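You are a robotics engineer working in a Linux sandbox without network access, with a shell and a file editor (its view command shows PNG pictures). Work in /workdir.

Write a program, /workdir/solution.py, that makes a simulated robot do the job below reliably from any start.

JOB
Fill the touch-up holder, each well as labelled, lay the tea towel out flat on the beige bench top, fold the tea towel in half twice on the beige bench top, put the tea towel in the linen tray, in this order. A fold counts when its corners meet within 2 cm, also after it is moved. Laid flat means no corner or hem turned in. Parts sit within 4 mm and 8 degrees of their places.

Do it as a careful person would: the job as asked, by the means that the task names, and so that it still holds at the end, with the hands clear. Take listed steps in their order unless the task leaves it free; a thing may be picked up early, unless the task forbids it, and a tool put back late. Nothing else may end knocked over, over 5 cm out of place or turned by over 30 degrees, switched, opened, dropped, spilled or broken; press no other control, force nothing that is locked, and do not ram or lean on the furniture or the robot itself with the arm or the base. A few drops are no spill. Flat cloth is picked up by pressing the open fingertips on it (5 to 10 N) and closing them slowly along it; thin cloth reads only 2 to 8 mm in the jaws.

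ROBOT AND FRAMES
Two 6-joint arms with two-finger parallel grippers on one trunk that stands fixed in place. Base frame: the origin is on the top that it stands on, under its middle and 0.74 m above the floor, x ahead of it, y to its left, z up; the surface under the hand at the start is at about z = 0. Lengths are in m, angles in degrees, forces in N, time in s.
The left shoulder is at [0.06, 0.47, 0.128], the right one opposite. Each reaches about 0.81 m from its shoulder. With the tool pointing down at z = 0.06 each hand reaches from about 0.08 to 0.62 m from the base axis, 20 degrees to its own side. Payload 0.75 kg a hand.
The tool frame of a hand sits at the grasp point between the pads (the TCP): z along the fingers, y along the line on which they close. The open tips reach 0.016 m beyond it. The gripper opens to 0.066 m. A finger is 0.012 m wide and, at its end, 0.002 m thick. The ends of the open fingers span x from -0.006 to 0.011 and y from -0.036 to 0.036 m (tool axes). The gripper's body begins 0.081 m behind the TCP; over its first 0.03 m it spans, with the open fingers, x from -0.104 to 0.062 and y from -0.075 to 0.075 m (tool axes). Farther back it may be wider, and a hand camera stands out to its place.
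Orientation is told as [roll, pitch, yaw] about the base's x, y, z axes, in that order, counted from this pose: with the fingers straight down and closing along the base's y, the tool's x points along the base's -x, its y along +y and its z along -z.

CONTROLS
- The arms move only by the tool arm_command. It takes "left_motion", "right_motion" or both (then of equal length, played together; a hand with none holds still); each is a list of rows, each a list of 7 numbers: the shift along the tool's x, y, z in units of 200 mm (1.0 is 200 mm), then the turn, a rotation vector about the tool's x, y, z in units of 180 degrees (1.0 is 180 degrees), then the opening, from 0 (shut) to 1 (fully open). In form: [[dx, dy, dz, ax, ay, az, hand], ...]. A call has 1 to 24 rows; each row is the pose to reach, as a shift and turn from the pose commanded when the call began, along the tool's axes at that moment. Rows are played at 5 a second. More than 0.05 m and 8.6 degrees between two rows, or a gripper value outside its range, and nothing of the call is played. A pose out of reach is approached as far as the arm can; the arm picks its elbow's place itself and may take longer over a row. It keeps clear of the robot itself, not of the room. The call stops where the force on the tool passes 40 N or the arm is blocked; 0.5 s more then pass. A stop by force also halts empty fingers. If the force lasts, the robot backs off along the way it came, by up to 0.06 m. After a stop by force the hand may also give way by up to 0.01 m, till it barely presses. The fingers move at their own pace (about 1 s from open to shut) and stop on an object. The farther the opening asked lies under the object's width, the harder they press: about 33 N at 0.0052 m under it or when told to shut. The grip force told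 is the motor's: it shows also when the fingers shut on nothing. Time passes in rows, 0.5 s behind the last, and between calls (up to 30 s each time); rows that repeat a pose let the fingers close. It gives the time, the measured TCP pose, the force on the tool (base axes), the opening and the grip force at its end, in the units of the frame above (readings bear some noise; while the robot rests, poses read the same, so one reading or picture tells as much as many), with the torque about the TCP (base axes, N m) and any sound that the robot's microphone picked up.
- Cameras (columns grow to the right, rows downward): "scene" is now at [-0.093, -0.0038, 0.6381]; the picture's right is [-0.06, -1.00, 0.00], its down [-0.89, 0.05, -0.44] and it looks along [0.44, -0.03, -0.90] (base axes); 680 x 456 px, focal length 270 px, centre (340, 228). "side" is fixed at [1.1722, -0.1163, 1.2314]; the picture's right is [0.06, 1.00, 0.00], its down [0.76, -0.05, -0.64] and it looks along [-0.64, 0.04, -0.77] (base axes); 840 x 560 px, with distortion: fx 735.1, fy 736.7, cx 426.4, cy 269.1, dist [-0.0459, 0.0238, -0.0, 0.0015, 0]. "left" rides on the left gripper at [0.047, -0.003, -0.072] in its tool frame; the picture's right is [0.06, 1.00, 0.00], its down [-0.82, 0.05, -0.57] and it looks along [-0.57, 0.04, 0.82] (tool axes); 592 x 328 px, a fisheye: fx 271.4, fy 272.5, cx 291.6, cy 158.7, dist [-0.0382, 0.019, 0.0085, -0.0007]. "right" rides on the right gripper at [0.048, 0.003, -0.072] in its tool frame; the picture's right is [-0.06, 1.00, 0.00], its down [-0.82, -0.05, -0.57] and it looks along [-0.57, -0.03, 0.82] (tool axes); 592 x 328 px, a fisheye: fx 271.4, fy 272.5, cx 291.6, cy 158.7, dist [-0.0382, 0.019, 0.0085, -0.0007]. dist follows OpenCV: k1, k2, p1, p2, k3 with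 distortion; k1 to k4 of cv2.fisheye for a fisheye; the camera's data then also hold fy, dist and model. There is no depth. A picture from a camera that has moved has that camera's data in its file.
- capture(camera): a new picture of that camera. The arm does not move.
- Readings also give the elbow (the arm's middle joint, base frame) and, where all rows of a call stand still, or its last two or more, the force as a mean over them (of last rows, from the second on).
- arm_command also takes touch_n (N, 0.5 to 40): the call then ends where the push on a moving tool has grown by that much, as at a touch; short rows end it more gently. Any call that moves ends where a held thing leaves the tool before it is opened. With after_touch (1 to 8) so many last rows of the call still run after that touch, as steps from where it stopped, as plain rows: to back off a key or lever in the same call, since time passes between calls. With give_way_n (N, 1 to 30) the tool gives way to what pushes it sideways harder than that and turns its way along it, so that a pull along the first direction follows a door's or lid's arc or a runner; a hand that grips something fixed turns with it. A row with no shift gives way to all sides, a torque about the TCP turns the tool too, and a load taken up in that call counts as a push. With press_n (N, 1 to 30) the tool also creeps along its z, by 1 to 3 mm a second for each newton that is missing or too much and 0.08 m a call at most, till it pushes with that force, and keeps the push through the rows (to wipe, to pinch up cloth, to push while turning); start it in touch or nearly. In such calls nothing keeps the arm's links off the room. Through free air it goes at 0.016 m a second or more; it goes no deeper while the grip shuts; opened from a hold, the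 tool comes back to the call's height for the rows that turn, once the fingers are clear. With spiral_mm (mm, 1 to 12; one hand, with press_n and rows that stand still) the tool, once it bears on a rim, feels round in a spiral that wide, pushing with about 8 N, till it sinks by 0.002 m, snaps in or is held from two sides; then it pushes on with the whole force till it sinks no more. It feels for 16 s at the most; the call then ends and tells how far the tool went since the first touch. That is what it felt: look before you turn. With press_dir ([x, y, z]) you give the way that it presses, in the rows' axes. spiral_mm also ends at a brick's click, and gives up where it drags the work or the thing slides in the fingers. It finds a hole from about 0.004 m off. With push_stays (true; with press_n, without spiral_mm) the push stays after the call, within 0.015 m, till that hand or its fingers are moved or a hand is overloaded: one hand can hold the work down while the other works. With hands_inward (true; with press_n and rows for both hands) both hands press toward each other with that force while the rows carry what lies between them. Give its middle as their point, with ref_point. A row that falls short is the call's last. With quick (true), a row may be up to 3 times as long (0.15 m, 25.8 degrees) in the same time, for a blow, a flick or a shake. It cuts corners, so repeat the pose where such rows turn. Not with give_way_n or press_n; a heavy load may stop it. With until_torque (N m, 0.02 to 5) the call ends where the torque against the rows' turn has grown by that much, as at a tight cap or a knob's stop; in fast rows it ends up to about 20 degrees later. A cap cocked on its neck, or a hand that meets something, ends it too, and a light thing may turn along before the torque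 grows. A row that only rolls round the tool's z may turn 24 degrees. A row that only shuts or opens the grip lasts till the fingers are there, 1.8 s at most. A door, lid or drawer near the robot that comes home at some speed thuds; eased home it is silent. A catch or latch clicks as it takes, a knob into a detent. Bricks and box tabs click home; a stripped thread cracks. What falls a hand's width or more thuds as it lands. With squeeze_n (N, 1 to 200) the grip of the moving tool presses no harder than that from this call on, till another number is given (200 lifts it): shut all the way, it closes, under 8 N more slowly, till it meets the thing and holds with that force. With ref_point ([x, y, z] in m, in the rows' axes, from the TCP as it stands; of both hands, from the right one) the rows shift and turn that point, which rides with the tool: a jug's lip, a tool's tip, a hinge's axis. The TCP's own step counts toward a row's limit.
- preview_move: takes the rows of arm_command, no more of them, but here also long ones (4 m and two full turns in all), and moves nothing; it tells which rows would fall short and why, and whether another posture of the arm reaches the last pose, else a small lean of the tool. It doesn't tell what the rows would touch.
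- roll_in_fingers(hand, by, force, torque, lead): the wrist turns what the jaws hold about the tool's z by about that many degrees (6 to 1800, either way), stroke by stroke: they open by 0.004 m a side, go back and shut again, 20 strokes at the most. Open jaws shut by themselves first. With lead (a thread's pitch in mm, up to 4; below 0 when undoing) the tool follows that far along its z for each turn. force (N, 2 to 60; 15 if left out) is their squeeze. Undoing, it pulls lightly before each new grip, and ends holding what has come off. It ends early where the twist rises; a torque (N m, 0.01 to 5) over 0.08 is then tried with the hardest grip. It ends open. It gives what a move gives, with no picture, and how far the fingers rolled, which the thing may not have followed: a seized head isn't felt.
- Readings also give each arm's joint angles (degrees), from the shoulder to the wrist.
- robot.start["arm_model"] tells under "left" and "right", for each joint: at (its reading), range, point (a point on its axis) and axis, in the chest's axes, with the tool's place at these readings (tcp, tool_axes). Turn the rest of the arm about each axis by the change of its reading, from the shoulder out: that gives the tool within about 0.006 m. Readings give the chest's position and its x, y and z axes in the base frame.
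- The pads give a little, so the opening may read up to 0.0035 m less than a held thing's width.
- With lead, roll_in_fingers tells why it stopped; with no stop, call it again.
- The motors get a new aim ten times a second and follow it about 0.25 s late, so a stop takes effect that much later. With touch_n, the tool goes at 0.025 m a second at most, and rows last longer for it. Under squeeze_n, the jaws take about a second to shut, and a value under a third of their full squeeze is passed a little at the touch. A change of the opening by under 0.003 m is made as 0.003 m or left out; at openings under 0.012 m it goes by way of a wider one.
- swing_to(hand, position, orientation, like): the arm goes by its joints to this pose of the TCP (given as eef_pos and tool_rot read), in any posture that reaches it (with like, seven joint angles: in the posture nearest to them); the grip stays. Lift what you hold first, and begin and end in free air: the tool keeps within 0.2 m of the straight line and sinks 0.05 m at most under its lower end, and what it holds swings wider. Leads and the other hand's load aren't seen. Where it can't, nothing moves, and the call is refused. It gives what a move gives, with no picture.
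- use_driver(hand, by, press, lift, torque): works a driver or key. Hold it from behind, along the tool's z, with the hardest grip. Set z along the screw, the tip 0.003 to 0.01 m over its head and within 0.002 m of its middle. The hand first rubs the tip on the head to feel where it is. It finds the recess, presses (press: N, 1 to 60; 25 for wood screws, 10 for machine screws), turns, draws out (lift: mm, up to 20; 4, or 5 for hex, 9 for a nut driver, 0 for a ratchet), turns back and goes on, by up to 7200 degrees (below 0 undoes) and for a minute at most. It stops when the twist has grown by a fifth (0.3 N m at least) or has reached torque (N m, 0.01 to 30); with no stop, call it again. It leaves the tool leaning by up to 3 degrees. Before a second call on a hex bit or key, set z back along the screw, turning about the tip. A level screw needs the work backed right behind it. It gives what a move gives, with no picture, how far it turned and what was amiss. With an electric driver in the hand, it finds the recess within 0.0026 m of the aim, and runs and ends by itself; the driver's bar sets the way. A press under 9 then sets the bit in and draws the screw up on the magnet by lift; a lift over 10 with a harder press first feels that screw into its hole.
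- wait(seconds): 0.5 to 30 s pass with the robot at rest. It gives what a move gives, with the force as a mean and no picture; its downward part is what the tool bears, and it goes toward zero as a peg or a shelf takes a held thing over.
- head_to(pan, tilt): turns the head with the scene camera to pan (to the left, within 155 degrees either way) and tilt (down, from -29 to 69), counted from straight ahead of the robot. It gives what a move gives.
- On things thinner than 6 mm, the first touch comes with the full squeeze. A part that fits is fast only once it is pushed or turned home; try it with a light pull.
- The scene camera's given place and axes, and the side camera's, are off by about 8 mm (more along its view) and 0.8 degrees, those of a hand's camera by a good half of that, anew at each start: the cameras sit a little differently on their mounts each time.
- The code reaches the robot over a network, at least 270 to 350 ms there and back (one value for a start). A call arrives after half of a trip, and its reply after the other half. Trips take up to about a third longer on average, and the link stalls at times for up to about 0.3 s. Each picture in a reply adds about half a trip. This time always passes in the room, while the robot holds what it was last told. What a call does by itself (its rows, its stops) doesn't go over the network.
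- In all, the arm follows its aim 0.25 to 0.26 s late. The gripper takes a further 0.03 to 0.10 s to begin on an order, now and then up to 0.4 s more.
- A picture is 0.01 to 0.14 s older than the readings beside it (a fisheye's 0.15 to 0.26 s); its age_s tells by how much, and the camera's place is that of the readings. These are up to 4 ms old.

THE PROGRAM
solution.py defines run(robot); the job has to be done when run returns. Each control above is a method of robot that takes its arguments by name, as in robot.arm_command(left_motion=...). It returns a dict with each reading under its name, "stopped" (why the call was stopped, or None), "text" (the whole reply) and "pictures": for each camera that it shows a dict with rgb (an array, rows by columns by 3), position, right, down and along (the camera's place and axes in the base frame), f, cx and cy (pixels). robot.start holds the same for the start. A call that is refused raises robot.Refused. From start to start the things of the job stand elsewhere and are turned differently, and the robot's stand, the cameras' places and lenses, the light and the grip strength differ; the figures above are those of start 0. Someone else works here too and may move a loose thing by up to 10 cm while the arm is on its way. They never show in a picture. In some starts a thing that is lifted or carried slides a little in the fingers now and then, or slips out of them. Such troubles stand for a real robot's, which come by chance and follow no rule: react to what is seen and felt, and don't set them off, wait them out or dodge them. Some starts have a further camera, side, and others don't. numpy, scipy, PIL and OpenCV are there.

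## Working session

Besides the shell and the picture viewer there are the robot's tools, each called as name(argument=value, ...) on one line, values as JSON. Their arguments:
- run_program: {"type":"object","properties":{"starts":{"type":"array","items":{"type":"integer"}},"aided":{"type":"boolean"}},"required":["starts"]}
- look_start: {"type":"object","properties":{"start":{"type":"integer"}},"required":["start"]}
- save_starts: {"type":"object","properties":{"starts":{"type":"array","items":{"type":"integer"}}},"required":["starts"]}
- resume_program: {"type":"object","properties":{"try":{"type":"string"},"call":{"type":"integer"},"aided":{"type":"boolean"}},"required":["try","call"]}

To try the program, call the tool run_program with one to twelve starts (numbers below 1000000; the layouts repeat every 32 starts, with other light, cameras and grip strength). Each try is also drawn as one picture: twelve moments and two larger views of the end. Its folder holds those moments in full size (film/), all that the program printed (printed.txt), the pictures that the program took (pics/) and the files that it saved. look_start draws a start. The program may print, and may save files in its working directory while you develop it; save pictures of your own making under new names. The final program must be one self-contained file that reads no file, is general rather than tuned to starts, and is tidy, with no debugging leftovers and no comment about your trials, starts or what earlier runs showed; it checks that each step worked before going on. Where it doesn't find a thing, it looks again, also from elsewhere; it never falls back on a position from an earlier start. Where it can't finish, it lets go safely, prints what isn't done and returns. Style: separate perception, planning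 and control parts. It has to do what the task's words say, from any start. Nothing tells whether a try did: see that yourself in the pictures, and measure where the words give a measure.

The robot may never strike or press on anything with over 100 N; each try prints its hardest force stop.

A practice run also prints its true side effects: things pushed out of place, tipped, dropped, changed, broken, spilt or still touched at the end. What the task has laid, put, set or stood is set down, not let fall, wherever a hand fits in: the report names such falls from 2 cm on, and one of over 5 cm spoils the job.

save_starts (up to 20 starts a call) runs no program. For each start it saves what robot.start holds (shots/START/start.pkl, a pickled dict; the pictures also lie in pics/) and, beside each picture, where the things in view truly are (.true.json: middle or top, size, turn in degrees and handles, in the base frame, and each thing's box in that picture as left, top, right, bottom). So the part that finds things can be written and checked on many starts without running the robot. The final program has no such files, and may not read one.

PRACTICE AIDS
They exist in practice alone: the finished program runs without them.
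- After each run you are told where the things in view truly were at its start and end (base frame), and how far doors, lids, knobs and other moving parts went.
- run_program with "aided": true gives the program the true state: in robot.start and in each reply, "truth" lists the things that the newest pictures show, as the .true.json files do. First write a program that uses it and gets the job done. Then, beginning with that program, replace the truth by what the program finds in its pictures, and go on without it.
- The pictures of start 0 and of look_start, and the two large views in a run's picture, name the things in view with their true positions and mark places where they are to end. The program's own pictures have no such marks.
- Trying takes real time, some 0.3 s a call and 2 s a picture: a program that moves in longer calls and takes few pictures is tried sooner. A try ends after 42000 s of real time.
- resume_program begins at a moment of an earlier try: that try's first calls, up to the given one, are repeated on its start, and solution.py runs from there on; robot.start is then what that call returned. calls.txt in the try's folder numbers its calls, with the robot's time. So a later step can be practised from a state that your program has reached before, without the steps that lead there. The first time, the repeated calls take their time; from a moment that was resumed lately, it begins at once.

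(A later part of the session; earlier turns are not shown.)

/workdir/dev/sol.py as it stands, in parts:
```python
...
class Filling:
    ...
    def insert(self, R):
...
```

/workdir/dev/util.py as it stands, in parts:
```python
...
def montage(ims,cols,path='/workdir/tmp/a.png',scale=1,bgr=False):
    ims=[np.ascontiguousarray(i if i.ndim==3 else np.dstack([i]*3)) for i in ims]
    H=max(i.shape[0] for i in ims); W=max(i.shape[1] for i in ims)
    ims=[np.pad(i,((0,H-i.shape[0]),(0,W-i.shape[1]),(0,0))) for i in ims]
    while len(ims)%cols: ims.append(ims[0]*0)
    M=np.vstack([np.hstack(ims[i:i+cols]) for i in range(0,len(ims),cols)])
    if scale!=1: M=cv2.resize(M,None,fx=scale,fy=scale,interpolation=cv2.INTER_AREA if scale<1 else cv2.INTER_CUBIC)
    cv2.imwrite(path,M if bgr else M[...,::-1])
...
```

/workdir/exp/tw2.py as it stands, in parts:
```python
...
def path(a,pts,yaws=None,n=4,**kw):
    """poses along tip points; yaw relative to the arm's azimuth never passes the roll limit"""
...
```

```bash
cd /workdir && grep -v "lay \[" runs/089_start48/log.txt | awk -F'[][ ]' '$2>=451 && $2<=500' | cut -c1-230 | head -40; echo; awk -F'[][ ]' '$2>=410 && $2<=440' runs/089_start50/log.txt | cut -c1-230 | head -40
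```

```text
[451 792] holder search [0.06  0.432 0.   ] -19.999999999999993 0.3970401883125305
[451 792]   holder fit [ 1.1 -0.6  3.1] [ 0.05  0.08 -2.32] fits 19 of 199 hold 6.0
[451 792]   tray [ 0.422 -0.472  0.   ] 0.0 0.63
[451 792] STEP folds 0 TRUE [[256, -309, 1], [535, -265, 1], [535, 116, 1], [248, 112, 1]] 01 282 32 287 03 421 12 381 02 508 13 474 open 0.92 top 0.031
[451 792]   head size [431. 319.] shortfall 28 area 0.123 [ 0.3982 -0.0908] lane -0.092
[451 792]    hem? span 0.389 outside 0.00 weave 0.38 corner 2 off [ 5. -2.] z 1 corner 1 off [36. -9.] z 1
[451 792]    hem? span 0.423 outside 0.00 weave 0.40 corner 3 off [ 4. -4.] z 1 corner 0 off [ 7. -6.] z 1
[453 797]   corner 1 1 corner 3 off [ 9. -3.] z 1 angle 104
[453 797]   corner 1 -1 corner 2 off [2. 1.] z 1 angle 113
[455 801]   corner -1 1 corner 0 off [6. 1.] z 1 angle 118
[455 801]   corner -1 -1 corner 1 off [ 39. -28.] z 1 angle 180
[455 801] inspect TRUE [[256, -309, 1], [535, -265, 1], [535, 116, 1], [248, 112, 1]] 01 282 32 287 03 421 12 381 02 508 13 474 open 0.92 top 0.031
[455 801]   short [ 18. -17.  23.  15.] angles [104. 118. 180. 113.]
[457 808]   hems [(-0.983, -1, 'corner 3 off [ 9. -3.] z 1', 'corner 0 off [6. 1.] z 1'), (-0.092, -1, 'corner 3 off [ 4. -4.] z 1', 'corner 0 off [ 7. -6.] z 1'), (-0.069, 1, 'corner 2 off [ 5. -2.] z 1', 'corner 1 off [36. -9.] 
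[459 813]   tip left [0.2566 0.11  ] angle 107 corner 3 off [ 9. -2.] z 1 head corner 3 off [ 9. -3.] z 1
[462 819]    stopped: stopped in row 1 (left hand): the force on the tool changed by as much as was asked; the commanded pose now lies on the row's line, as far along as the tool got
[465 823]    level left 0.18/1.61/8 0.28/1.78/9 -0.10/0.06/6 at [0.2826 0.0854 0.0004]
[468 834]   TAKE left Pinch(inset=0.035, gap=0.05, press=6) gap 0.003 lean 0
[470 836]   tip right [ 0.2544 -0.2969] angle 103 corner 0 off [5. 1.] z 1 head corner 0 off [ 13. -10.] z 1
[473 842]    stopped: stopped in row 1 (right hand): the force on the tool changed by as much as was asked; the commanded pose now lies on the row's line, as far along as the tool got
[476 846]    level right 0.89/1.20/14 -0.41/-0.58/4 -0.41/0.23/9 at [ 0.2746 -0.2686  0.0014]
[479 852]   TAKE right Pinch(inset=0.035, gap=0.05, press=6) gap 0.0023 lean 0
[485 862]    pull [0.351 0.356 0.363 0.369] [13.1 18.  20.6 24.4] 0.003 0.0023
[486 862] hem TRUE [[399, -281, 317], [405, -300, 102], [405, 91, 59], [397, 95, 288]] 01 216 32 229 03 377 12 393 02 453 13 437 open 0.21 top 0.338
[491 874]    stopped: stopped in row 4 (left hand): the held thing left the tool; the commanded pose is now the measured one
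[491 874] TROUBLE the towel slipped out of the fingers
[492 874] trouble TRUE [[500, -290, 62], [600, -412, -82], [629, -295, -321], [674, -108, -194]] 01 214 32 230 03 359 12 268 02 404 13 332 open 0.2 top 0.081
[500 889] holder search [0.06  0.432 0.   ] -19.999999999999993 0.39587101340293884
[500 889]   holder fit [1.7 0.5 1. ] [ 0.02  0.09 -3.89] fits 24 of 199 hold 9.0
[500 889]   tray [ 0.422 -0.472  0.   ] 0.0 0.63

[411 752]    pull [0.36  0.366 0.372] [12.7 16.1 20.9] 0.0024 0.0024
[412 752] hem TRUE [[126, -326, 328], [117, -369, 108], [126, 50, 81], [136, 50, 311]] 01 224 32 230 03 377 12 420 02 450 13 466 open 0.17 top 0.354
[413 755]      lay [126.  47. 273.] [ 126. -324.  264.] want z 262 0.0024 0.0024
[414 758]      lay [253.  48. 196.] [ 254. -324.  198.] want z 200 0.0024 0.0024
[415 760]      lay [351.  46. 142.] [ 353. -323.  145.] want z 145 0.0024 0.0024
[416 762]      lay [421.  46.  89.] [ 423. -323.   89.] want z 90 0.0024 0.0024
[417 764]      lay [468.  47.  52.] [ 472. -321.   52.] want z 52 0.0024 0.0024
[418 765]      lay [490.  46.  42.] [ 492. -323.   38.] want z 38 0.0024 0.0024
[419 765] laid TRUE [[495, -322, 34], [298, -362, 1], [290, 63, 1], [501, 53, 38]] 01 204 32 214 03 375 12 425 02 437 13 463 open 0.8 top 0.073
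[419 765] RELEASE 28
[419 765]   release lean 28 0.025
[419 765]   release lean 28 0.025
[420 767]      lay [484.  45.  36.] [ 487. -321.   25.] want z 42 0.0024 0.0024
[421 768]      lay [484.  44.  41.] [ 485. -322.   34.] want z 42 0.0024 0.0024
[422 768] leant TRUE [[489, -322, 33], [301, -362, 1], [291, 63, 1], [495, 59, 43]] 01 195 32 208 03 381 12 425 02 434 13 465 open 0.8 top 0.069
[427 780] holder search [0.072 0.426 0.   ] 0.0 0.373205304145813
[427 780]   holder fit [-4.3  4.2  3.4] [ 0.05 -0.02 -1.6 ] fits 13 of 121 hold 3.0
[427 780]   tray [ 0.36  -0.516  0.   ] 0.0 0.84
[429 782] holder search [0.06  0.432 0.   ] -19.999999999999993 0.38438645005226135
[429 782]   holder fit [-1.  -2.8  2.2] [ 0.08  0.04 -2.41] fits 15 of 203 hold 5.0
[429 782]   tray [ 0.362 -0.518  0.   ] 0.0 0.80
[431 785] holder search [0.06  0.426 0.   ] -28.000000000000004 0.371825248003006
[431 785]   holder fit [ 3.6  2.3 -2.3] [-0.04  0.   -4.06] fits 20 of 186 hold 6.0
[431 785]   tray [ 0.36  -0.516  0.   ] 0.0 0.82
[431 785] TROUBLE the towel or the tray was not found
[432 785] trouble TRUE [[588, 514, -724], [546, 283, -731], [463, 288, -739], [594, 519, -732]] 01 235 32 266 03 11 12 84 02 259 13 241 open 0.21 top -0.69
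[433 785] holder search [0.06  0.426 0.   ] -28.000000000000004 0.3702567219734192
[433 785]   holder fit [-0.4 -4.9 -2.3] [ 0.04 -0.02  0.49] fits 19 of 186 hold 4.0
[433 785]   tray [ 0.36  -0.516  0.   ] 0.0 0.82
[435 790] holder search [0.06  0.432 0.   ] -19.999999999999993 0.3837270736694336
[435 790]   holder fit [-0.1  0.4  0.4] [ 0.04 -0.02 -1.4 ] fits 19 of 202 hold 6.0
[435 790]   tray [ 0.362 -0.518  0.   ] 0.0 0.80
[437 792] holder search [0.06  0.426 0.   ] -28.000000000000004 0.3681919276714325
[437 792]   holder fit [4.  3.3 0.8] [-0.03  0.01 -1.91] fits 17 of 185 hold 4.0
[437 792]   tray [ 0.36  -0.516  0.   ] 0.0 0.82
[437 792] TROUBLE the towel or the tray was not found
[438 792] trouble TRUE [[588, 514, -724], [546, 283, -731], [463, 288, -739], [594, 519, -732]] 01 235 32 266 03 11 12 84 02 259 13 241 open 0.21 top -0.69
[439 792] holder search [0.06  0.426 0.   ] -28.000000000000004 0.37008169293403625
[439 792]   holder fit [-0.7 -1.8 -2.2] [-0.02  0.05 -1.52] fits 14 of 185 hold 3.0
[439 792]   tray [ 0.36  -0.516  0.   ] 0.0 0.82
```

```bash
cd /workdir && sed -n 418,430p runs/089_start50/calls.txt | cut -c1-250; sed -n 486,501p runs/089_start48/calls.txt | cut -c1-250; ls runs/089_start50/film runs/089_start48/film; grep -h "held thing left" runs/08[2-9]*/log.txt | wc -l;  grep "held thing left" runs/08[2-9]*/log.txt | cut -c1-120; python3 - <<'E'
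import sys,glob,cv2,numpy as np
sys.path.insert(0,'/workdir/dev')
from util import montage
ims=[]
for f in ['089_start50/v0419_laid_side','089_start50/v0422_leant_side','089_start50/v0432_trouble_side','089_start48/v0486_hem_side','089_start48/v0492_trouble_side']:
    im=cv2.imread(f'/workdir/runs/{f}.jpg')
    if im is None: print('none',f); continue
    im=cv2.resize(im,None,fx=.85,fy=.85); cv2.putText(im,f,(3,14),0,0.4,(0,255,255),1); ims.append(im)
montage(ims,3,bgr=True)
E
```

```text
418 764.9 s arm_command
419 765.2 s capture
420 767.0 s arm_command
421 768.0 s arm_command
422 768.3 s capture
423 771.1 s arm_command
424 773.0 s arm_command
425 775.6 s arm_command
426 779.5 s arm_command
427 779.8 s capture
428 782.1 s head_to
429 782.4 s capture
430 785.0 s head_to
486 861.8 s capture
487 865.2 s arm_command
488 867.8 s arm_command
489 870.1 s arm_command
490 872.3 s arm_command
491 874.4 s arm_command
492 874.7 s capture
493 875.9 s swing_to
494 877.7 s arm_command
495 879.9 s arm_command
496 881.6 s arm_command
497 882.7 s swing_to
498 885.1 s arm_command
499 889.3 s arm_command
500 889.6 s capture
501 892.0 s head_to
runs/089_start48/film:
00_0s.png
01_514s.png
02_918s.png
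03_937s.png
04_967s.png
05_987s.png
06_1002s.png
07_1017s.png
08_1032s.png
09_1039s.png
10_1047s.png
11_1054s.png

runs/089_start50/film:
00_0s.png
01_830s.png
02_910s.png
03_940s.png
04_969s.png
05_989s.png
06_1004s.png
07_1014s.png
08_1030s.png
09_1040s.png
10_1052s.png
11_1057s.png
43
runs/082_start32/log.txt:[404 703]    stopped: stopped in row 7 (right hand): the held thing left the tool; the commande
runs/082_start32/log.txt:[490 851]    stopped: stopped in row 9 (left hand): the held thing left the tool; the commanded
runs/082_start33/log.txt:[344 607]    stopped: stopped in row 9 (left hand): the held thing left the tool; the commanded
runs/082_start33/log.txt:[504 949]    stopped: stopped in row 11 (right hand): the held thing left the tool; the command
runs/082_start37/log.txt:[148 247]    stopped: stopped in row 8 (left hand): the held thing left the tool; the commanded
runs/082_start37/log.txt:[788 1412]    stopped: stopped in row 10 (right hand): the held thing left the tool; the comman
runs/082_start37/log.txt:[828 1486]    stopped: stopped in row 8 (right hand): the held thing left the tool; the command
runs/082_start38/log.txt:[232 365]    stopped: stopped in row 8 (right hand): the held thing left the tool; the commande
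runs/082_start41/log.txt:[117 186]    stopped: stopped in row 5 (left hand): the held thing left the tool; the commanded
runs/082_start43/log.txt:[424 692]    stopped: stopped in row 9 (right hand): the held thing left the tool; the commande
runs/082_start43/log.txt:[465 772]    stopped: stopped in row 11 (right hand): the held thing left the tool; the command
runs/082_start43/log.txt:[557 976]    stopped: stopped in row 11 (right hand): the held thing left the tool; the command
runs/082_start54/log.txt:[344 571]    stopped: stopped in row 3 (right hand): the held thing left the tool; the commande
runs/082_start54/log.txt:[625 1089]    stopped: stopped in row 10 (right hand): the held thing left the tool; the comman
runs/084_start36/log.txt:[247 403]    stopped: stopped in row 11 (right hand): the held thing left the tool; the command
runs/084_start37/log.txt:[394 710]    stopped: stopped in row 2 (left hand): the held thing left the tool; the commanded
runs/084_start38/log.txt:[459 805]    stopped: stopped in row 2 (left hand): the held thing left the tool; the commanded
runs/084_start39/log.txt:[467 847]    stopped: stopped in row 11 (right hand): the held thing left the tool; the command
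runs/084_start41/log.txt:[314 564]    stopped: stopped in row 11 (left hand): the held thing left the tool; the commande
runs/084_start41/log.txt:[412 778]    stopped: stopped in row 11 (right hand): the held thing left the tool; the command
runs/084_start43/log.txt:[371 606]    stopped: stopped in row 6 (left hand): the held thing left the tool; the commanded
runs/084_start52/log.txt:[327 554]    stopped: stopped in row 11 (right hand): the held thing left the tool; the command
runs/085_start37/log.txt:[48 88]    stopped: stopped in row 9 (right hand): the held thing left the tool; the commanded 
runs/085_start54/log.txt:[48 83]    stopped: stopped in row 11 (right hand): the held thing left the tool; the commanded
runs/088_start32/log.txt:[513 939]    stopped: stopped in row 1 (right hand): the held thing left the tool; the commande
runs/088_start33/log.txt:[353 618]    stopped: stopped in row 7 (left hand): the held thing left the tool; the commanded
runs/088_start33/log.txt:[621 1119]    stopped: stopped in row 12 (left hand): the held thing left the tool; the command
runs/088_start36/log.txt:[544 963]    stopped: stopped in row 12 (left hand): the held thing left the tool; the commande
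runs/088_start37/log.txt:[497 880]    stopped: stopped in row 10 (right hand): the held thing left the tool; the command
runs/088_start39/log.txt:[700 1231]    stopped: stopped in row 12 (left hand): the held thing left the tool; the command
runs/088_start40/log.txt:[322 570]    stopped: stopped in row 11 (right hand): the held thing left the tool; the command
runs/088_start41/log.txt:[457 810]    stopped: stopped in row 9 (left hand): the held thing left the tool; the commanded
runs/088_start52/log.txt:[424 715]    stopped: stopped in row 10 (left hand): the held thing left the tool; the commande
runs/089_start44/log.txt:[238 388]    stopped: stopped in row 11 (right hand): the held thing left the tool; the command
runs/089_start44/log.txt:[347 605]    stopped: stopped in row 3 (left hand): the held thing left the tool; the commanded
runs/089_start44/log.txt:[525 944]    stopped: stopped in row 11 (left hand): the held thing left the tool; the commande
runs/089_start46/log.txt:[581 1062]    stopped: stopped in row 6 (right hand): the held thing left the tool; the command
runs/089_start47/log.txt:[704 1271]    stopped: stopped in row 10 (right hand): the held thing left the tool; the comman
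runs/089_start48/log.txt:[263 429]    stopped: stopped in row 11 (right hand): the held thing left the tool; the command
runs/089_start48/log.txt:[491 874]    stopped: stopped in row 4 (left hand): the held thing left the tool; the commanded
runs/089_start57/log.txt:[523 961]    stopped: stopped in row 13 (left hand): the held thing left the tool; the commande
runs/089_start57/log.txt:[560 1037]    stopped: stopped in row 8 (right hand): the held thing left the tool; the command
runs/089_start60/log.txt:[593 1062]    stopped: stopped in row 11 (left hand): the held thing left the tool; the command
```

View /workdir/tmp/a.png

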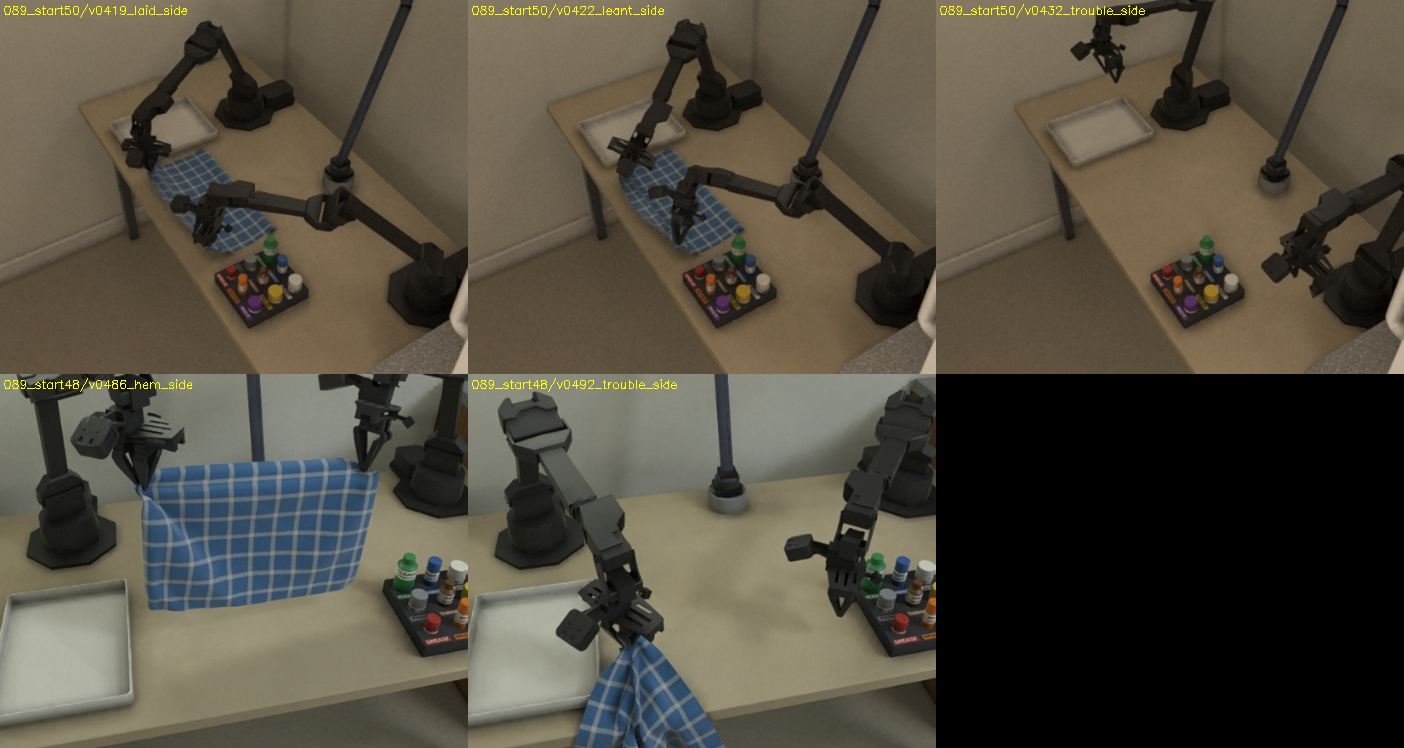

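```bash
cd /workdir && sed -n 1,255p src/31_plan_towel.py
```

```text
# ======================================================================================
# Planning: where the hands go with the towel
# ======================================================================================

Hand = namedtuple("Hand", "kinematics pose")
LEAST_ROOM = 0.008
HOVER = 0.035
OVERHANG = 0.04


class Room(Obstacles):
    """The filled holder, the tray and the robot's stand; lane is the y of the free way between holder and tray."""

    def __init__(self, arms, holder, tray, far_edge):
        super().__init__(arms, holder, {kind: seat_in(holder, kind) for kind in KINDS})
        self.tray, self.far_edge = tray, far_edge
        self.holder_edge = holder_parts(holder)[0][:, 1].min()
        self.lane = (self.holder_edge + tray_parts(tray)[0][:, 1].max()) / 2 - 0.005

    def clearance(self, points):
        local = (points - self.tray.p) @ self.tray.R
        from_rim = np.abs((np.abs(local[:, :2]) - TRAY_HALF).max(axis=1)) - 0.002
        from_tray = np.hypot(np.maximum(from_rim, 0), np.maximum(local[:, 2] - TRAY_HEIGHT, 0))
        return min(super().clearance(points), from_tray.min())

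    def in_tray(self, points, inset=0.0):
        local = (at(points, 0.0) - self.tray.p) @ self.tray.R
        return (np.abs(local[..., :2]) < TRAY_HALF - inset).all(axis=-1)

    def for_hand(self, kinematics, pose, gap):
        """The clearance of a hand from the obstacles, of its body from the bench and of its arm from the post."""
        return min(self.clearance(placed(pose, hand_skin(round(gap, 3)))),
                   placed(pose, np.vstack(hand_parts()))[:, 2].min(),
                   length(link_points(kinematics, pose)[:, :2]).min() - POST_RADIUS - 0.04)

    def for_route(self, kinematics, route, gap=0.0, margin=0.05):
        """The least clearance along a route; below zero where the arm cannot follow it."""
        if any(kinematics.margin(pose) < margin for pose in route):
            return -1.0
        if np.abs(np.diff([kinematics.inverse(pose)[5] for pose in route])).max(initial=0.0) > np.pi:
            return -1.0
        return min(self.for_hand(kinematics, pose, gap) for pose in route)


def link_points(kinematics, pose):
    elbow, wrist, _ = kinematics.links(kinematics.inverse(pose))
    return np.vstack([np.linspace(kinematics.shoulder, elbow, 6), np.linspace(elbow, wrist, 7)])


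@functools.lru_cache(maxsize=1)
def hand_tree():
    return cKDTree(hand_skin(0.04))


def apart(a, b):
    """How far two hands and their arms are from each other, up to a few centimetres."""
    def from_hand(points, hand, reach):
        return min(hand_tree().query((points - hand.pose.p) @ hand.pose.R, distance_upper_bound=reach)[0].min(), reach)

    links_a, links_b = link_points(*a), link_points(*b)
    return min(from_hand(placed(a.pose, hand_skin(0.04)[::3]), b, 0.06),
               from_hand(links_a, b, 0.11) - 0.05, from_hand(links_b, a, 0.11) - 0.05,
               length(links_a[:, None] - links_b).min() - 0.10)


def reaching(kinematics, tip, R):
    """The pose with the fingertips at a point, leaning outward from orientation R as little as the reach allows."""
    axis = at(-left_of(direction(kinematics.azimuth(tip))), 0.0)
    poses = [tool_at(tip, R)]
    for lean in np.arange(0.03, 1.9, 0.03):
        if kinematics.margin(poses[-1]) > 0.13:
            return poses[-1]
        poses.append(tool_at(tip, turn(axis * lean) @ R))
    return max(poses, key=kinematics.margin)


def in_steps(poses, step=0.04):
    """The way from the first pose through the others, in short steps."""
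    steps = []
    for a, b in zip(poses, poses[1:]):
        count = int(max(length(b.p - a.p) / step, length(turn_between(a.R, b.R)) / 0.25)) + 1
        steps += [blend(a, b, t) for t in np.arange(1, count + 1) / count]
    return steps


def plan_transfer(room, hand, goal, gap, other):
    """A route for an empty hand over the cloth and the obstacles, clear of the other hand."""
    kinematics, start = hand

    def lifted(pose, height):
        return reaching(kinematics, at(tip_of(pose), max(height, tip_of(pose)[2])), pose.R)

    def over(height, detour):
        top, end = lifted(start, height), lifted(moved(goal, at(unit(goal.p - other.pose.p) * detour, 0.0)), height)
        first, last = kinematics.inverse(top), kinematics.inverse(end)
        return [kinematics.forward(joints) for joints in np.linspace(first, last, 9)] + [blend(end, goal, 0.5), goal]

    def clearance(route):
        return min(0.035, *(room.for_hand(kinematics, pose, gap) for pose in route[1:-2]),
                   *(apart(Hand(kinematics, pose), other) + 0.01 for pose in route[1:]))

    if length((goal.p - start.p)[:2]) < 0.06 and length(turn_between(start.R, goal.R)) < 0.5:
        return [raised(start, max(start.p[2], min(goal.p[2], start.p[2] + 0.03))), goal]
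    best = None
    for height, detour in itertools.product((0.11, 0.15, 0.20), (0.0, 0.04, 0.08)):
        route = over(height, detour)
        free = clearance(route)
        if best is None or free > best[0] + 0.003:
            best = (free, route)
        if free >= 0.035:
            break
    if best[0] < 0.02: log('   tight transfer %.3f' % best[0])  # dev
    return best[1]


def pinch_poses(kinematics, room, spot, across, gap, slack=0):
    """Poses with both fingertips at the height of a spot, closing along a direction give or take some degrees.

    They come with their costs, the cheapest first.
    """
    azimuth = kinematics.azimuth(spot)
    options = []
    for skew, flip, lean in itertools.product(range(-slack, slack + 1, 15), (-90, 90), range(-35, 36, 5)):
        yaw = heading(across) + np.radians(skew + flip)
        cost = np.radians(1.5 * abs(skew) + abs(lean)) + 0.05 * abs(wrap(yaw - azimuth))
        options.append((cost, tool_at(spot, pointing_down(yaw, np.radians(lean)))))
    for cost, pose in sorted(options, key=lambda option: option[0]):
        if room.for_route(kinematics, [pose, moved(pose, 0.06 * UP)], gap, margin=0.11) > LEAST_ROOM:
            yield cost, pose


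def plan_pinch(kinematics, room, spot, across, gap, slack=0, other=None):
    """The best pose for a pinch, or None."""
    poses = (pose for _, pose in pinch_poses(kinematics, room, spot, across, gap, slack))
    return next((pose for pose in poses if other is None or apart(Hand(kinematics, pose), other) > 0.015), None)


def plan_look(kinematics, room, point, yaw, distance):
    """A pose from which the hand camera sees a point from above, at about this yaw or half a turn from it; or None."""
    azimuth = kinematics.azimuth(point)
    yaws = sorted((yaw, yaw + np.pi), key=lambda each: abs(wrap(each - azimuth)) - 0.9 * (each == yaw))
    poses = (looking_at(point, pointing_down(each, lean, azimuth), distance)
             for each in yaws for lean in np.arange(0.0, 1.1, 0.04))
    return next((pose for pose in poses if room.for_route(kinematics, [pose], FULL_GAP, margin=0.08) > 0.02), None)


def holding_route(hand, tips, turned=0.0):
    """Upright poses that take the fingertips through some points while the hand's yaw changes by an angle."""
    kinematics, start = hand
    corners = np.vstack([tip_of(start), tips])
    points = np.vstack([np.linspace(a, b, 4)[1:] for a, b in zip(corners, corners[1:])])
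    first, last = kinematics.azimuth(corners[0]), kinematics.azimuth(corners[-1])
    roll = wrap(yaw_of(start.R) - first)
    rolls = np.linspace(roll, np.clip(roll + turned - wrap(last - first), -2.6, 2.6), len(points) + 1)[1:]
    return [reaching(kinematics, point, pointing_down(kinematics.azimuth(point) + roll))
            for point, roll in zip(points, rolls)]


def plan_hoist(hand):
    """A route that raises the fingertips so high that the other hand fits under the hanging towel."""
    kinematics, start = hand
    low, top = tip_of(start), np.array([0.225, -0.11 * kinematics.mirror, 0.68])
    first, last = kinematics.azimuth(low), kinematics.azimuth(top)
    tips = [low + 0.06 * UP, (low + top) / 2 + 0.04 * UP, top]
    return holding_route(hand, tips, wrap(last - first) - wrap(yaw_of(start.R) - first))


def level_pose(kinematics, point, before=0.0, aside=0.0, dip=0.0):
    """A pose with the fingers about level and the camera under them, at a point or some way before it."""
    R = pointing_down(np.radians(105) * kinematics.mirror, np.pi / 2 - dip)
    return Pose(point + aside * kinematics.mirror * R[:, 1] - at(before * unit(R[:2, 2]), 0.0), R)


def plan_level_look(kinematics, room, point, aside):
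    """A pose for a view toward a point from its own height, or from as much higher as the obstacles ask for."""
    poses = [level_pose(kinematics, point + rise * UP, 0.15, aside, dip=0.14) for rise in np.arange(0, 0.07, 0.005)]
    return next((pose for pose in poses if room.clearance(placed(pose, hand_skin(FULL_GAP))) > 0.035), poses[-1])


def plan_spread(room, hands, span):
    """Routes that bring two holding hands side by side, a span apart and leaning toward each other."""
    routes = []
    for (kinematics, start), side in zip(hands, (1, -1)):
        tip = np.array([0.33, room.lane + side * span / 2, 0.37])
        goal = reaching(kinematics, tip, pointing_down(-side * np.pi / 2, np.interp(span, (0.2, 0.4), (0.8, 0.3))))
        joints = np.linspace(kinematics.inverse(start), kinematics.inverse(goal), 13)[1:]
        tips = np.linspace(tip_of(start), tip, 13)[1:]
        routes.append([tool_at(point, kinematics.forward(q).R) for point, q in zip(tips, joints)])
    return routes


def pair_routes(hands, middles, shares=None):
    """Routes for the left and the right hand on which their middle goes through some points.

    By the given share of the way at each point, the line between them is turned to run along y.
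    """
    line = tip_of(hands[0].pose) - tip_of(hands[1].pose)
    turned = 0.0 if shares is None else wrap(np.pi / 2 - heading(line))
    shares = np.zeros(len(middles)) if shares is None else np.array(shares)
    halves = at(direction(heading(line) + turned * shares) * length(line[:2]) / 2, 0.0)
    return [holding_route(hand, np.array(middles) + side * halves, turned) for hand, side in zip(hands, (1, -1))]


def plan_hem_lift(room, hands, far):
    """Routes that raise a held hem till the towel hangs free: a far hem close to the robot, a near one far from it."""
    middle = (tip_of(hands[0].pose) + tip_of(hands[1].pose))[:2] / 2
    shares, heights = np.array([0.15, 0.4, 0.8, 1.0]), np.array([0.08, 0.17, 0.28, 0.335])
    options = [pair_routes(hands, at(middle + shares[:, None] * ([x, room.lane] - middle), heights), [0.1, 0.4, 0.9, 1])
               for x in ((0.125, 0.145, 0.17) if far else (0.4,))]
    return next((routes for routes in options if pair_clearance(room, hands, routes) > 0.02), options[-1])


def pair_clearance(room, hands, routes):
    return min(room.for_route(hand.kinematics, route[-2:]) for hand, route in zip(hands, routes))


def plan_lay_away(room, hands):
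    """Poses for two hands that lay the hanging towel out away from the robot.

    They sink slowly at first, so that its lower corners slide on the bench and are not turned under.
    """
    first = np.mean([tip_of(hand.pose)[0] for hand in hands])
    course = [(first, 0.262), (0.26, 0.2), (0.36, 0.145), (0.43, 0.09), (0.48, 0.052), (0.5, 0.038)]
    return [route[2::3] for route in pair_routes(hands, [(x, room.lane, z) for x, z in course])]


def plan_overhang(room, hands):
    """Routes that take the hanging towel out beyond the bench's far edge."""
    return pair_routes(hands, [(room.far_edge + OVERHANG, room.lane, 0.335)])


def plan_draw(room, hands, end):
    """Poses for two hands that let the towel down beyond the far edge and draw it back over that edge.

    The edge combs it flat. They stop short of the right arm's foot.
    """
    options = []
    for shift in np.arange(5)[:, None] * [0.015, 0.01]:
        last = end + shift
        middles = [(room.far_edge + OVERHANG, room.lane, 0.2), (room.far_edge + OVERHANG, room.lane, 0.1),
                   (room.far_edge - 0.06, room.lane, 0.075), (0.38, room.lane, 0.07), at(last + [0.06, 0], 0.055),
                   at(last, 0.038)]
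        routes = [route[2::3] for route in pair_routes(hands, middles)]
        options.append((min(pair_clearance(room, hands, routes), 0.014) - 0.02 * shift[0], routes))
    return max(options, key=lambda option: option[0])[1]


RELEASE_GAP = 0.05
Release = namedtuple("Release", "leant shifts")


def plan_release(room, hand, outward):
    """How a hand leans to point a held corner outward, opens away from its lower finger, and strokes on outward."""
```

```bash
cd /workdir && cat src/40_control.py | grep -v "# dev$"; cat exp/r1.py exp/cap.py; ls exp; grep -n "def parking_pose" -A8 src/30_plan.py; grep -n "def pointing_down" -A12 src/*.py; sed -n 264,292p src/52_towel.py
```

```text
# ======================================================================================
# Control: moving the arms and taking pictures
# ======================================================================================

ROW_TIME = 0.2
MAX_ROWS = 24
MAX_STEP = 0.045
MAX_TURN = np.radians(8.0)


class Trouble(Exception):
    """A step could not be done."""


class Arm:
    """One arm's latest readings and the pose that it was last told to take."""

    def __init__(self, side, reply):
        self.side = side
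        self.kinematics = Kinematics(side)
        self.note(reply)
        self.command, self.command_known = self.read, False
        self.told_gap = min(self.gap, FULL_GAP)
        self.mount = None

    def note(self, reply):
        def reading(name):
            return np.array(reply[self.side + "_" + name], float)

        R = Rotation.from_euler("xyz", reading("tool_rot"), degrees=True).as_matrix() @ FINGERS_DOWN
        self.read = Pose(reading("eef_pos"), R)
        self.angles = reading("joint angles")
        self.joints = self.kinematics.from_readings(self.angles)
        self.gap = float(reading("finger_gap"))
        self.force, self.torque = reading("contact_force"), reading("ft_torque")

    @property
    def pose(self):
        """Where the tool truly is."""
        return self.kinematics.true_pose(self.read, self.joints)

    @property
    def aim(self):
        """Where the tool would truly be if it followed its command exactly."""
        return self.kinematics.true_pose(self.command, self.kinematics.inverse(self.command))

    @property
    def tip(self):
        return tip_of(self.pose)

    @property
    def down(self):
        """The way down in the axes of the next call's rows."""
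        return (-UP @ self.command.R).tolist()

    def parts(self):
        return arm_parts(self.kinematics, self.joints + self.kinematics.joint_errors, self.gap)

    def rows(self, poses, gaps):
        steps = [relative(self.command, pose) for pose in poses]
        return [[*(step.p / 0.2).tolist(), *(Rotation.from_matrix(step.R).as_rotvec() / np.pi).tolist(),
                 float(np.clip(gap / FULL_GAP, 0, 1))] for step, gap in zip(steps, gaps)]


def timed(routes, speed):
    """Poses, one a row, along routes of equally many corners that are to be travelled together."""
    def rows_needed(a, b):
        return max(length(b.p - a.p) / min(speed * ROW_TIME, MAX_STEP), length(turn_between(a.R, b.R)) / MAX_TURN)

    needs = np.max([[rows_needed(a, b) for a, b in zip(route, route[1:])] for route in routes], axis=0)
    reached = np.append(0.0, np.cumsum(needs + 1e-6))
    count = int(np.ceil(reached[-1]))
    places = np.interp(np.arange(1, count + 1) / count * reached[-1], reached, np.arange(len(reached)))
    legs = np.minimum(places.astype(int), len(needs) - 1)
    return [[blend(route[leg], route[leg + 1], place - leg) for leg, place in zip(legs, places)] for route in routes]


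def shortfall_in(reply):
    """The most by which a row of a call was out of reach; nil if none was."""
    notes = [str(value) for key, value in reply.items() if "out of reach" in key]
    return max([1e-4 * len(notes), *map(float, re.findall(r"short by ([\d.]+) m", " ".join(notes)))])


class Rig:
    """The robot's controls, in true poses."""

    def __init__(self, robot):
        self.robot = robot
        self.left, self.right = self.arms = [Arm(side, robot.start) for side in ("left", "right")]
        self.head_mount = Pose(np.zeros(3), np.eye(3))
        self.bench_colours = defaultdict(list)

    def call(self, control, **arguments):
        try:
            reply = getattr(self.robot, control)(**arguments)
        except self.robot.Refused as refusal:
            raise Trouble(f"the robot refused a call: {refusal}") from None
        if "left_eef_pos" in reply:
            for arm in self.arms:
                arm.note(reply)
        return reply

    def play(self, tracks, gaps, **options):
        """Plays each arm's poses (as read) with its openings; returns why it stopped early, if it did."""
        tracks = {arm: [arm.kinematics.within_reach(pose) for pose in poses] for arm, poses in tracks.items()}
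        count = len(next(iter(tracks.values())))
        size = int(np.ceil(count / np.ceil(count / MAX_ROWS)))
        for first in range(0, count, size):
            part = slice(first, first + size)
            motions = {arm.side + "_motion": arm.rows(poses[part], gaps[arm][part]) for arm, poses in tracks.items()}
            reply = self.call("arm_command", **motions, **options)
            short = shortfall_in(reply)
            stopped = reply["stopped"] or ("out of reach" if short > 0.012 else None)
            for arm, poses in tracks.items():
                arm.command, arm.told_gap = poses[part][-1], gaps[arm][part][-1]
                arm.command_known &= not short
                if stopped or "press_n" in options:
                    arm.command, arm.command_known = arm.read, False
            if stopped:
                return stopped
        return None

    def travel(self, routes, speed=0.22, gap=None, rest=0, **options):
        """Takes each arm through its true poses; rest rows at the end stand still."""
        tracks = timed([[arm.command] + [arm.kinematics.read_pose(pose) for pose in route]
                        for arm, route in routes.items()], speed)
        tracks = {arm: track + track[-1:] * rest for arm, track in zip(routes, tracks)}
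        gaps = {arm: [arm.told_gap if gap is None else gap] * len(track) for arm, track in tracks.items()}
        return self.play(tracks, gaps, **options)

    def move(self, arm, *route, **options):
        return self.travel({arm: route}, **options)

    def shift(self, arm, offset, **options):
        """Moves the command by an offset in base axes."""
        aim = arm.aim
        return self.move(arm, Pose(aim.p + offset, aim.R), **options)

    def home_in(self, arm, goal, **options):
        """Moves so that the tool itself comes to the goal, if it trails its command as it does now."""
        aim, pose = arm.aim, arm.pose
        return self.move(arm, Pose(goal.p + aim.p - pose.p, aim.R @ pose.R.T @ goal.R), **options)

    def grip(self, arms, gap, rows=1, **options):
        """Takes the fingers to a gap, evenly over some rows."""
        gaps = {arm: np.linspace(min(arm.gap, FULL_GAP), gap, rows + 1)[1:] for arm in arms}
        return self.play({arm: [arm.command] * rows for arm in arms}, gaps, **options)

    def swing(self, arm, pose):
        """Goes to a nearby pose by the joints and with the elbow up, which also makes the command known again."""
        read = arm.kinematics.within_reach(arm.kinematics.read_pose(pose))
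        like = arm.angles if arm.joints[2] > 0.3 else arm.kinematics.to_readings(arm.kinematics.inverse(read))
        orientation = Rotation.from_matrix(read.R @ FINGERS_DOWN).as_euler("xyz", degrees=True)
        stopped = self.call("swing_to", hand=arm.side, position=read.p.tolist(), orientation=orientation.tolist(),
                            like=like.tolist())["stopped"]
        arm.command, arm.command_known = (arm.read, False) if stopped else (read, True)
        return stopped

    def regain_command(self, arm):
        if not arm.command_known:
            with contextlib.suppress(Trouble):
                self.swing(arm, arm.aim)

    def capture(self, camera):
        return View(self.call("capture", camera=camera)["pictures"][camera])

    def _balanced(self, view, camera, bare_bench):
        """Sets a view's colours by the bench in it if that lies bare, or else by the camera's earlier pictures."""
        earlier = self.bench_colours[camera]
        bench = bench_colour_in(view) if bare_bench or not earlier else None
        if bench is None:
            bench = np.median(earlier or [BENCH_COLOUR], axis=0)
        else:
            earlier.append(bench)
        balance(view, bench)
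        return view

    def glance(self, arm, bare_bench):
        """A picture from an arm's hand camera, with its own fingers marked as in the way."""
        view = self.capture(arm.side)
        view.pose = compose(arm.pose, arm.mount or relative(arm.read, view.given))
        block(view, [placed(arm.pose, part) for part in finger_parts(arm.gap)], margin=4)
        return self._balanced(view, arm.side, bare_bench)

    def look(self, arm, bare_bench=True):
        """The same with the other arm marked too."""
        view = self.glance(arm, bare_bench)
        block(view, self.other(arm).parts())
        return view

    def overview(self, bare_bench=True):
        """A picture from the head camera, with the arms marked as in the way."""
        view = self.capture("scene")
        view.pose = compose(view.given, self.head_mount)
        block(view, self.left.parts() + self.right.parts())
        return self._balanced(view, "scene", bare_bench)

    def other(self, arm):
        return self.right if arm is self.left else self.left
exec(open('/workdir/exp/resume.py').read())
def resume(robot,cal,folds=0):
    rig=Rig(robot); holder,bench=load_cal(rig,cal); save_cal(rig,holder,bench)
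    for a in rig.arms: a.told_gap=FULL_GAP if a.gap>0.02 else 0.0; rig.regain_command(a)
    rig.overview()
    stock=Stock([a.kinematics for a in rig.arms],holder,bench); stock.seated=set(KINDS)
    job=TowelJob(rig,stock); job.folds=folds
    return rig,job
DEV.update(cap=1050)
_run=run
def run(robot):
    try: _run(robot)
    except Exception:
        import traceback; log('CRASH',traceback.format_exc()); raise
cap.py
catch1.py
common.py
e1.py
e10.py
e11.py
e12.py
e13.py
e14.py
e15.py
e16.py
e17.py
e18.py
e19.py
e2.py
e20.py
e21.py
e22.py
e23.py
e24.py
e25.py
e26.py
e27.py
e28.py
e29.py
e3.py
e30.py
e31.py
e32.py
e33.py
e34.py
e35.py
e36.py
e37.py
e38.py
e4.py
e5.py
e6.py
e7.py
e8.py
e9.py
f2.py
f3.py
fr.py
g1.py
h1.py
pv.py
r1.py
r2.py
resume.py
s1.py
strokelib.py
tw.py
tw2.py
tw3.py
tw4.py
tw5.py
tw6.py
tw7.py
tw8.py
tw9.py
var.py
12:def parking_pose(kinematics):
13-    return Pose(np.array([0.31, kinematics.shoulder[1] * 1.03, 0.25]), pointing_down(0.0))
14-
15-
16-def looking_at(point, R, distance):
17-    """The tool pose from which the hand camera sees a point ahead of the fingertips."""
18-    return Pose(point - R @ (CAMERA_PLACE + distance * CLEAR_SIGHT), R)
19-
20-
src/10_geometry.py:66:def pointing_down(yaw, lean=0.0, lean_heading=None):
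src/10_geometry.py-67-    """A tool orientation: fingers down, then leant so that they point toward lean_heading."""
src/10_geometry.py-68-    toward = yaw if lean_heading is None else lean_heading
src/10_geometry.py-69-    axis = np.array([np.sin(toward), -np.cos(toward), 0.0])
src/10_geometry.py-70-    return turn(axis * lean) @ about_z(yaw) @ FINGERS_DOWN
src/10_geometry.py-71-
src/10_geometry.py-72-
src/10_geometry.py-73-def blend(a, b, t):
src/10_geometry.py-74-    return Pose(a.p + t * (b.p - a.p), turn(t * turn_between(a.R, b.R)) @ a.R)
src/10_geometry.py-75-
src/10_geometry.py-76-
src/10_geometry.py-77-def compose(a, b):
src/10_geometry.py-78-    return Pose(a.p + a.R @ b.p, a.R @ b.R)

    def open_up(self, cloth):
        """Passes the hanging towel from hand to hand by its lowest corner, and lays it down by a diagonal."""
        hands = self.hands
        arm, tip = self.first_tip(cloth)
        self.take(arm, tip, exactly=False)
        for diagonal in (0.43, 0.385, 0.375, 0.36, 0.34):
            span = self.take_lowest(arm)
            hands.carry_pair(plan_spread(hands.room, hands.both(), span - 0.015), speed=0.2, rest=2)
            side_shot(self.rig, 'spread')  # dev
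            if span > diagonal or self.rig.other(arm).gap < SHUT_GAP:
                self.draw_onto_bench(np.array([0.19, hands.room.lane + 0.02]))
                return hands.let_go(self.rig.arms)
            self.drop_end(arm)
            arm = self.rig.other(arm)
        raise Trouble("no two opposite corners of the towel were found")

    def first_tip(self, cloth):
        """A hand and a tip that sticks out of the heap toward the robot; another one each time."""
        middle = cloth.points.mean(axis=0)
        options = []
        for tip in sorted(cloth.tips(), key=lambda tip: 0.3 * tip.p[0] - length(tip.p - middle)):
            arms = sorted(self.rig.arms, key=lambda arm: length(tip.p - arm.kinematics.shoulder[:2]))
            options += itertools.islice(((arm, tip) for arm in arms
                                         if self.pinch_pose(arm, tip, self.EAR_PINCHES[0], False)), 1)
        if not options:
            raise Trouble("no corner of the towel is within reach")
        self.openings += 1
        return options[(self.openings - 1) % len(options) % 3]
```

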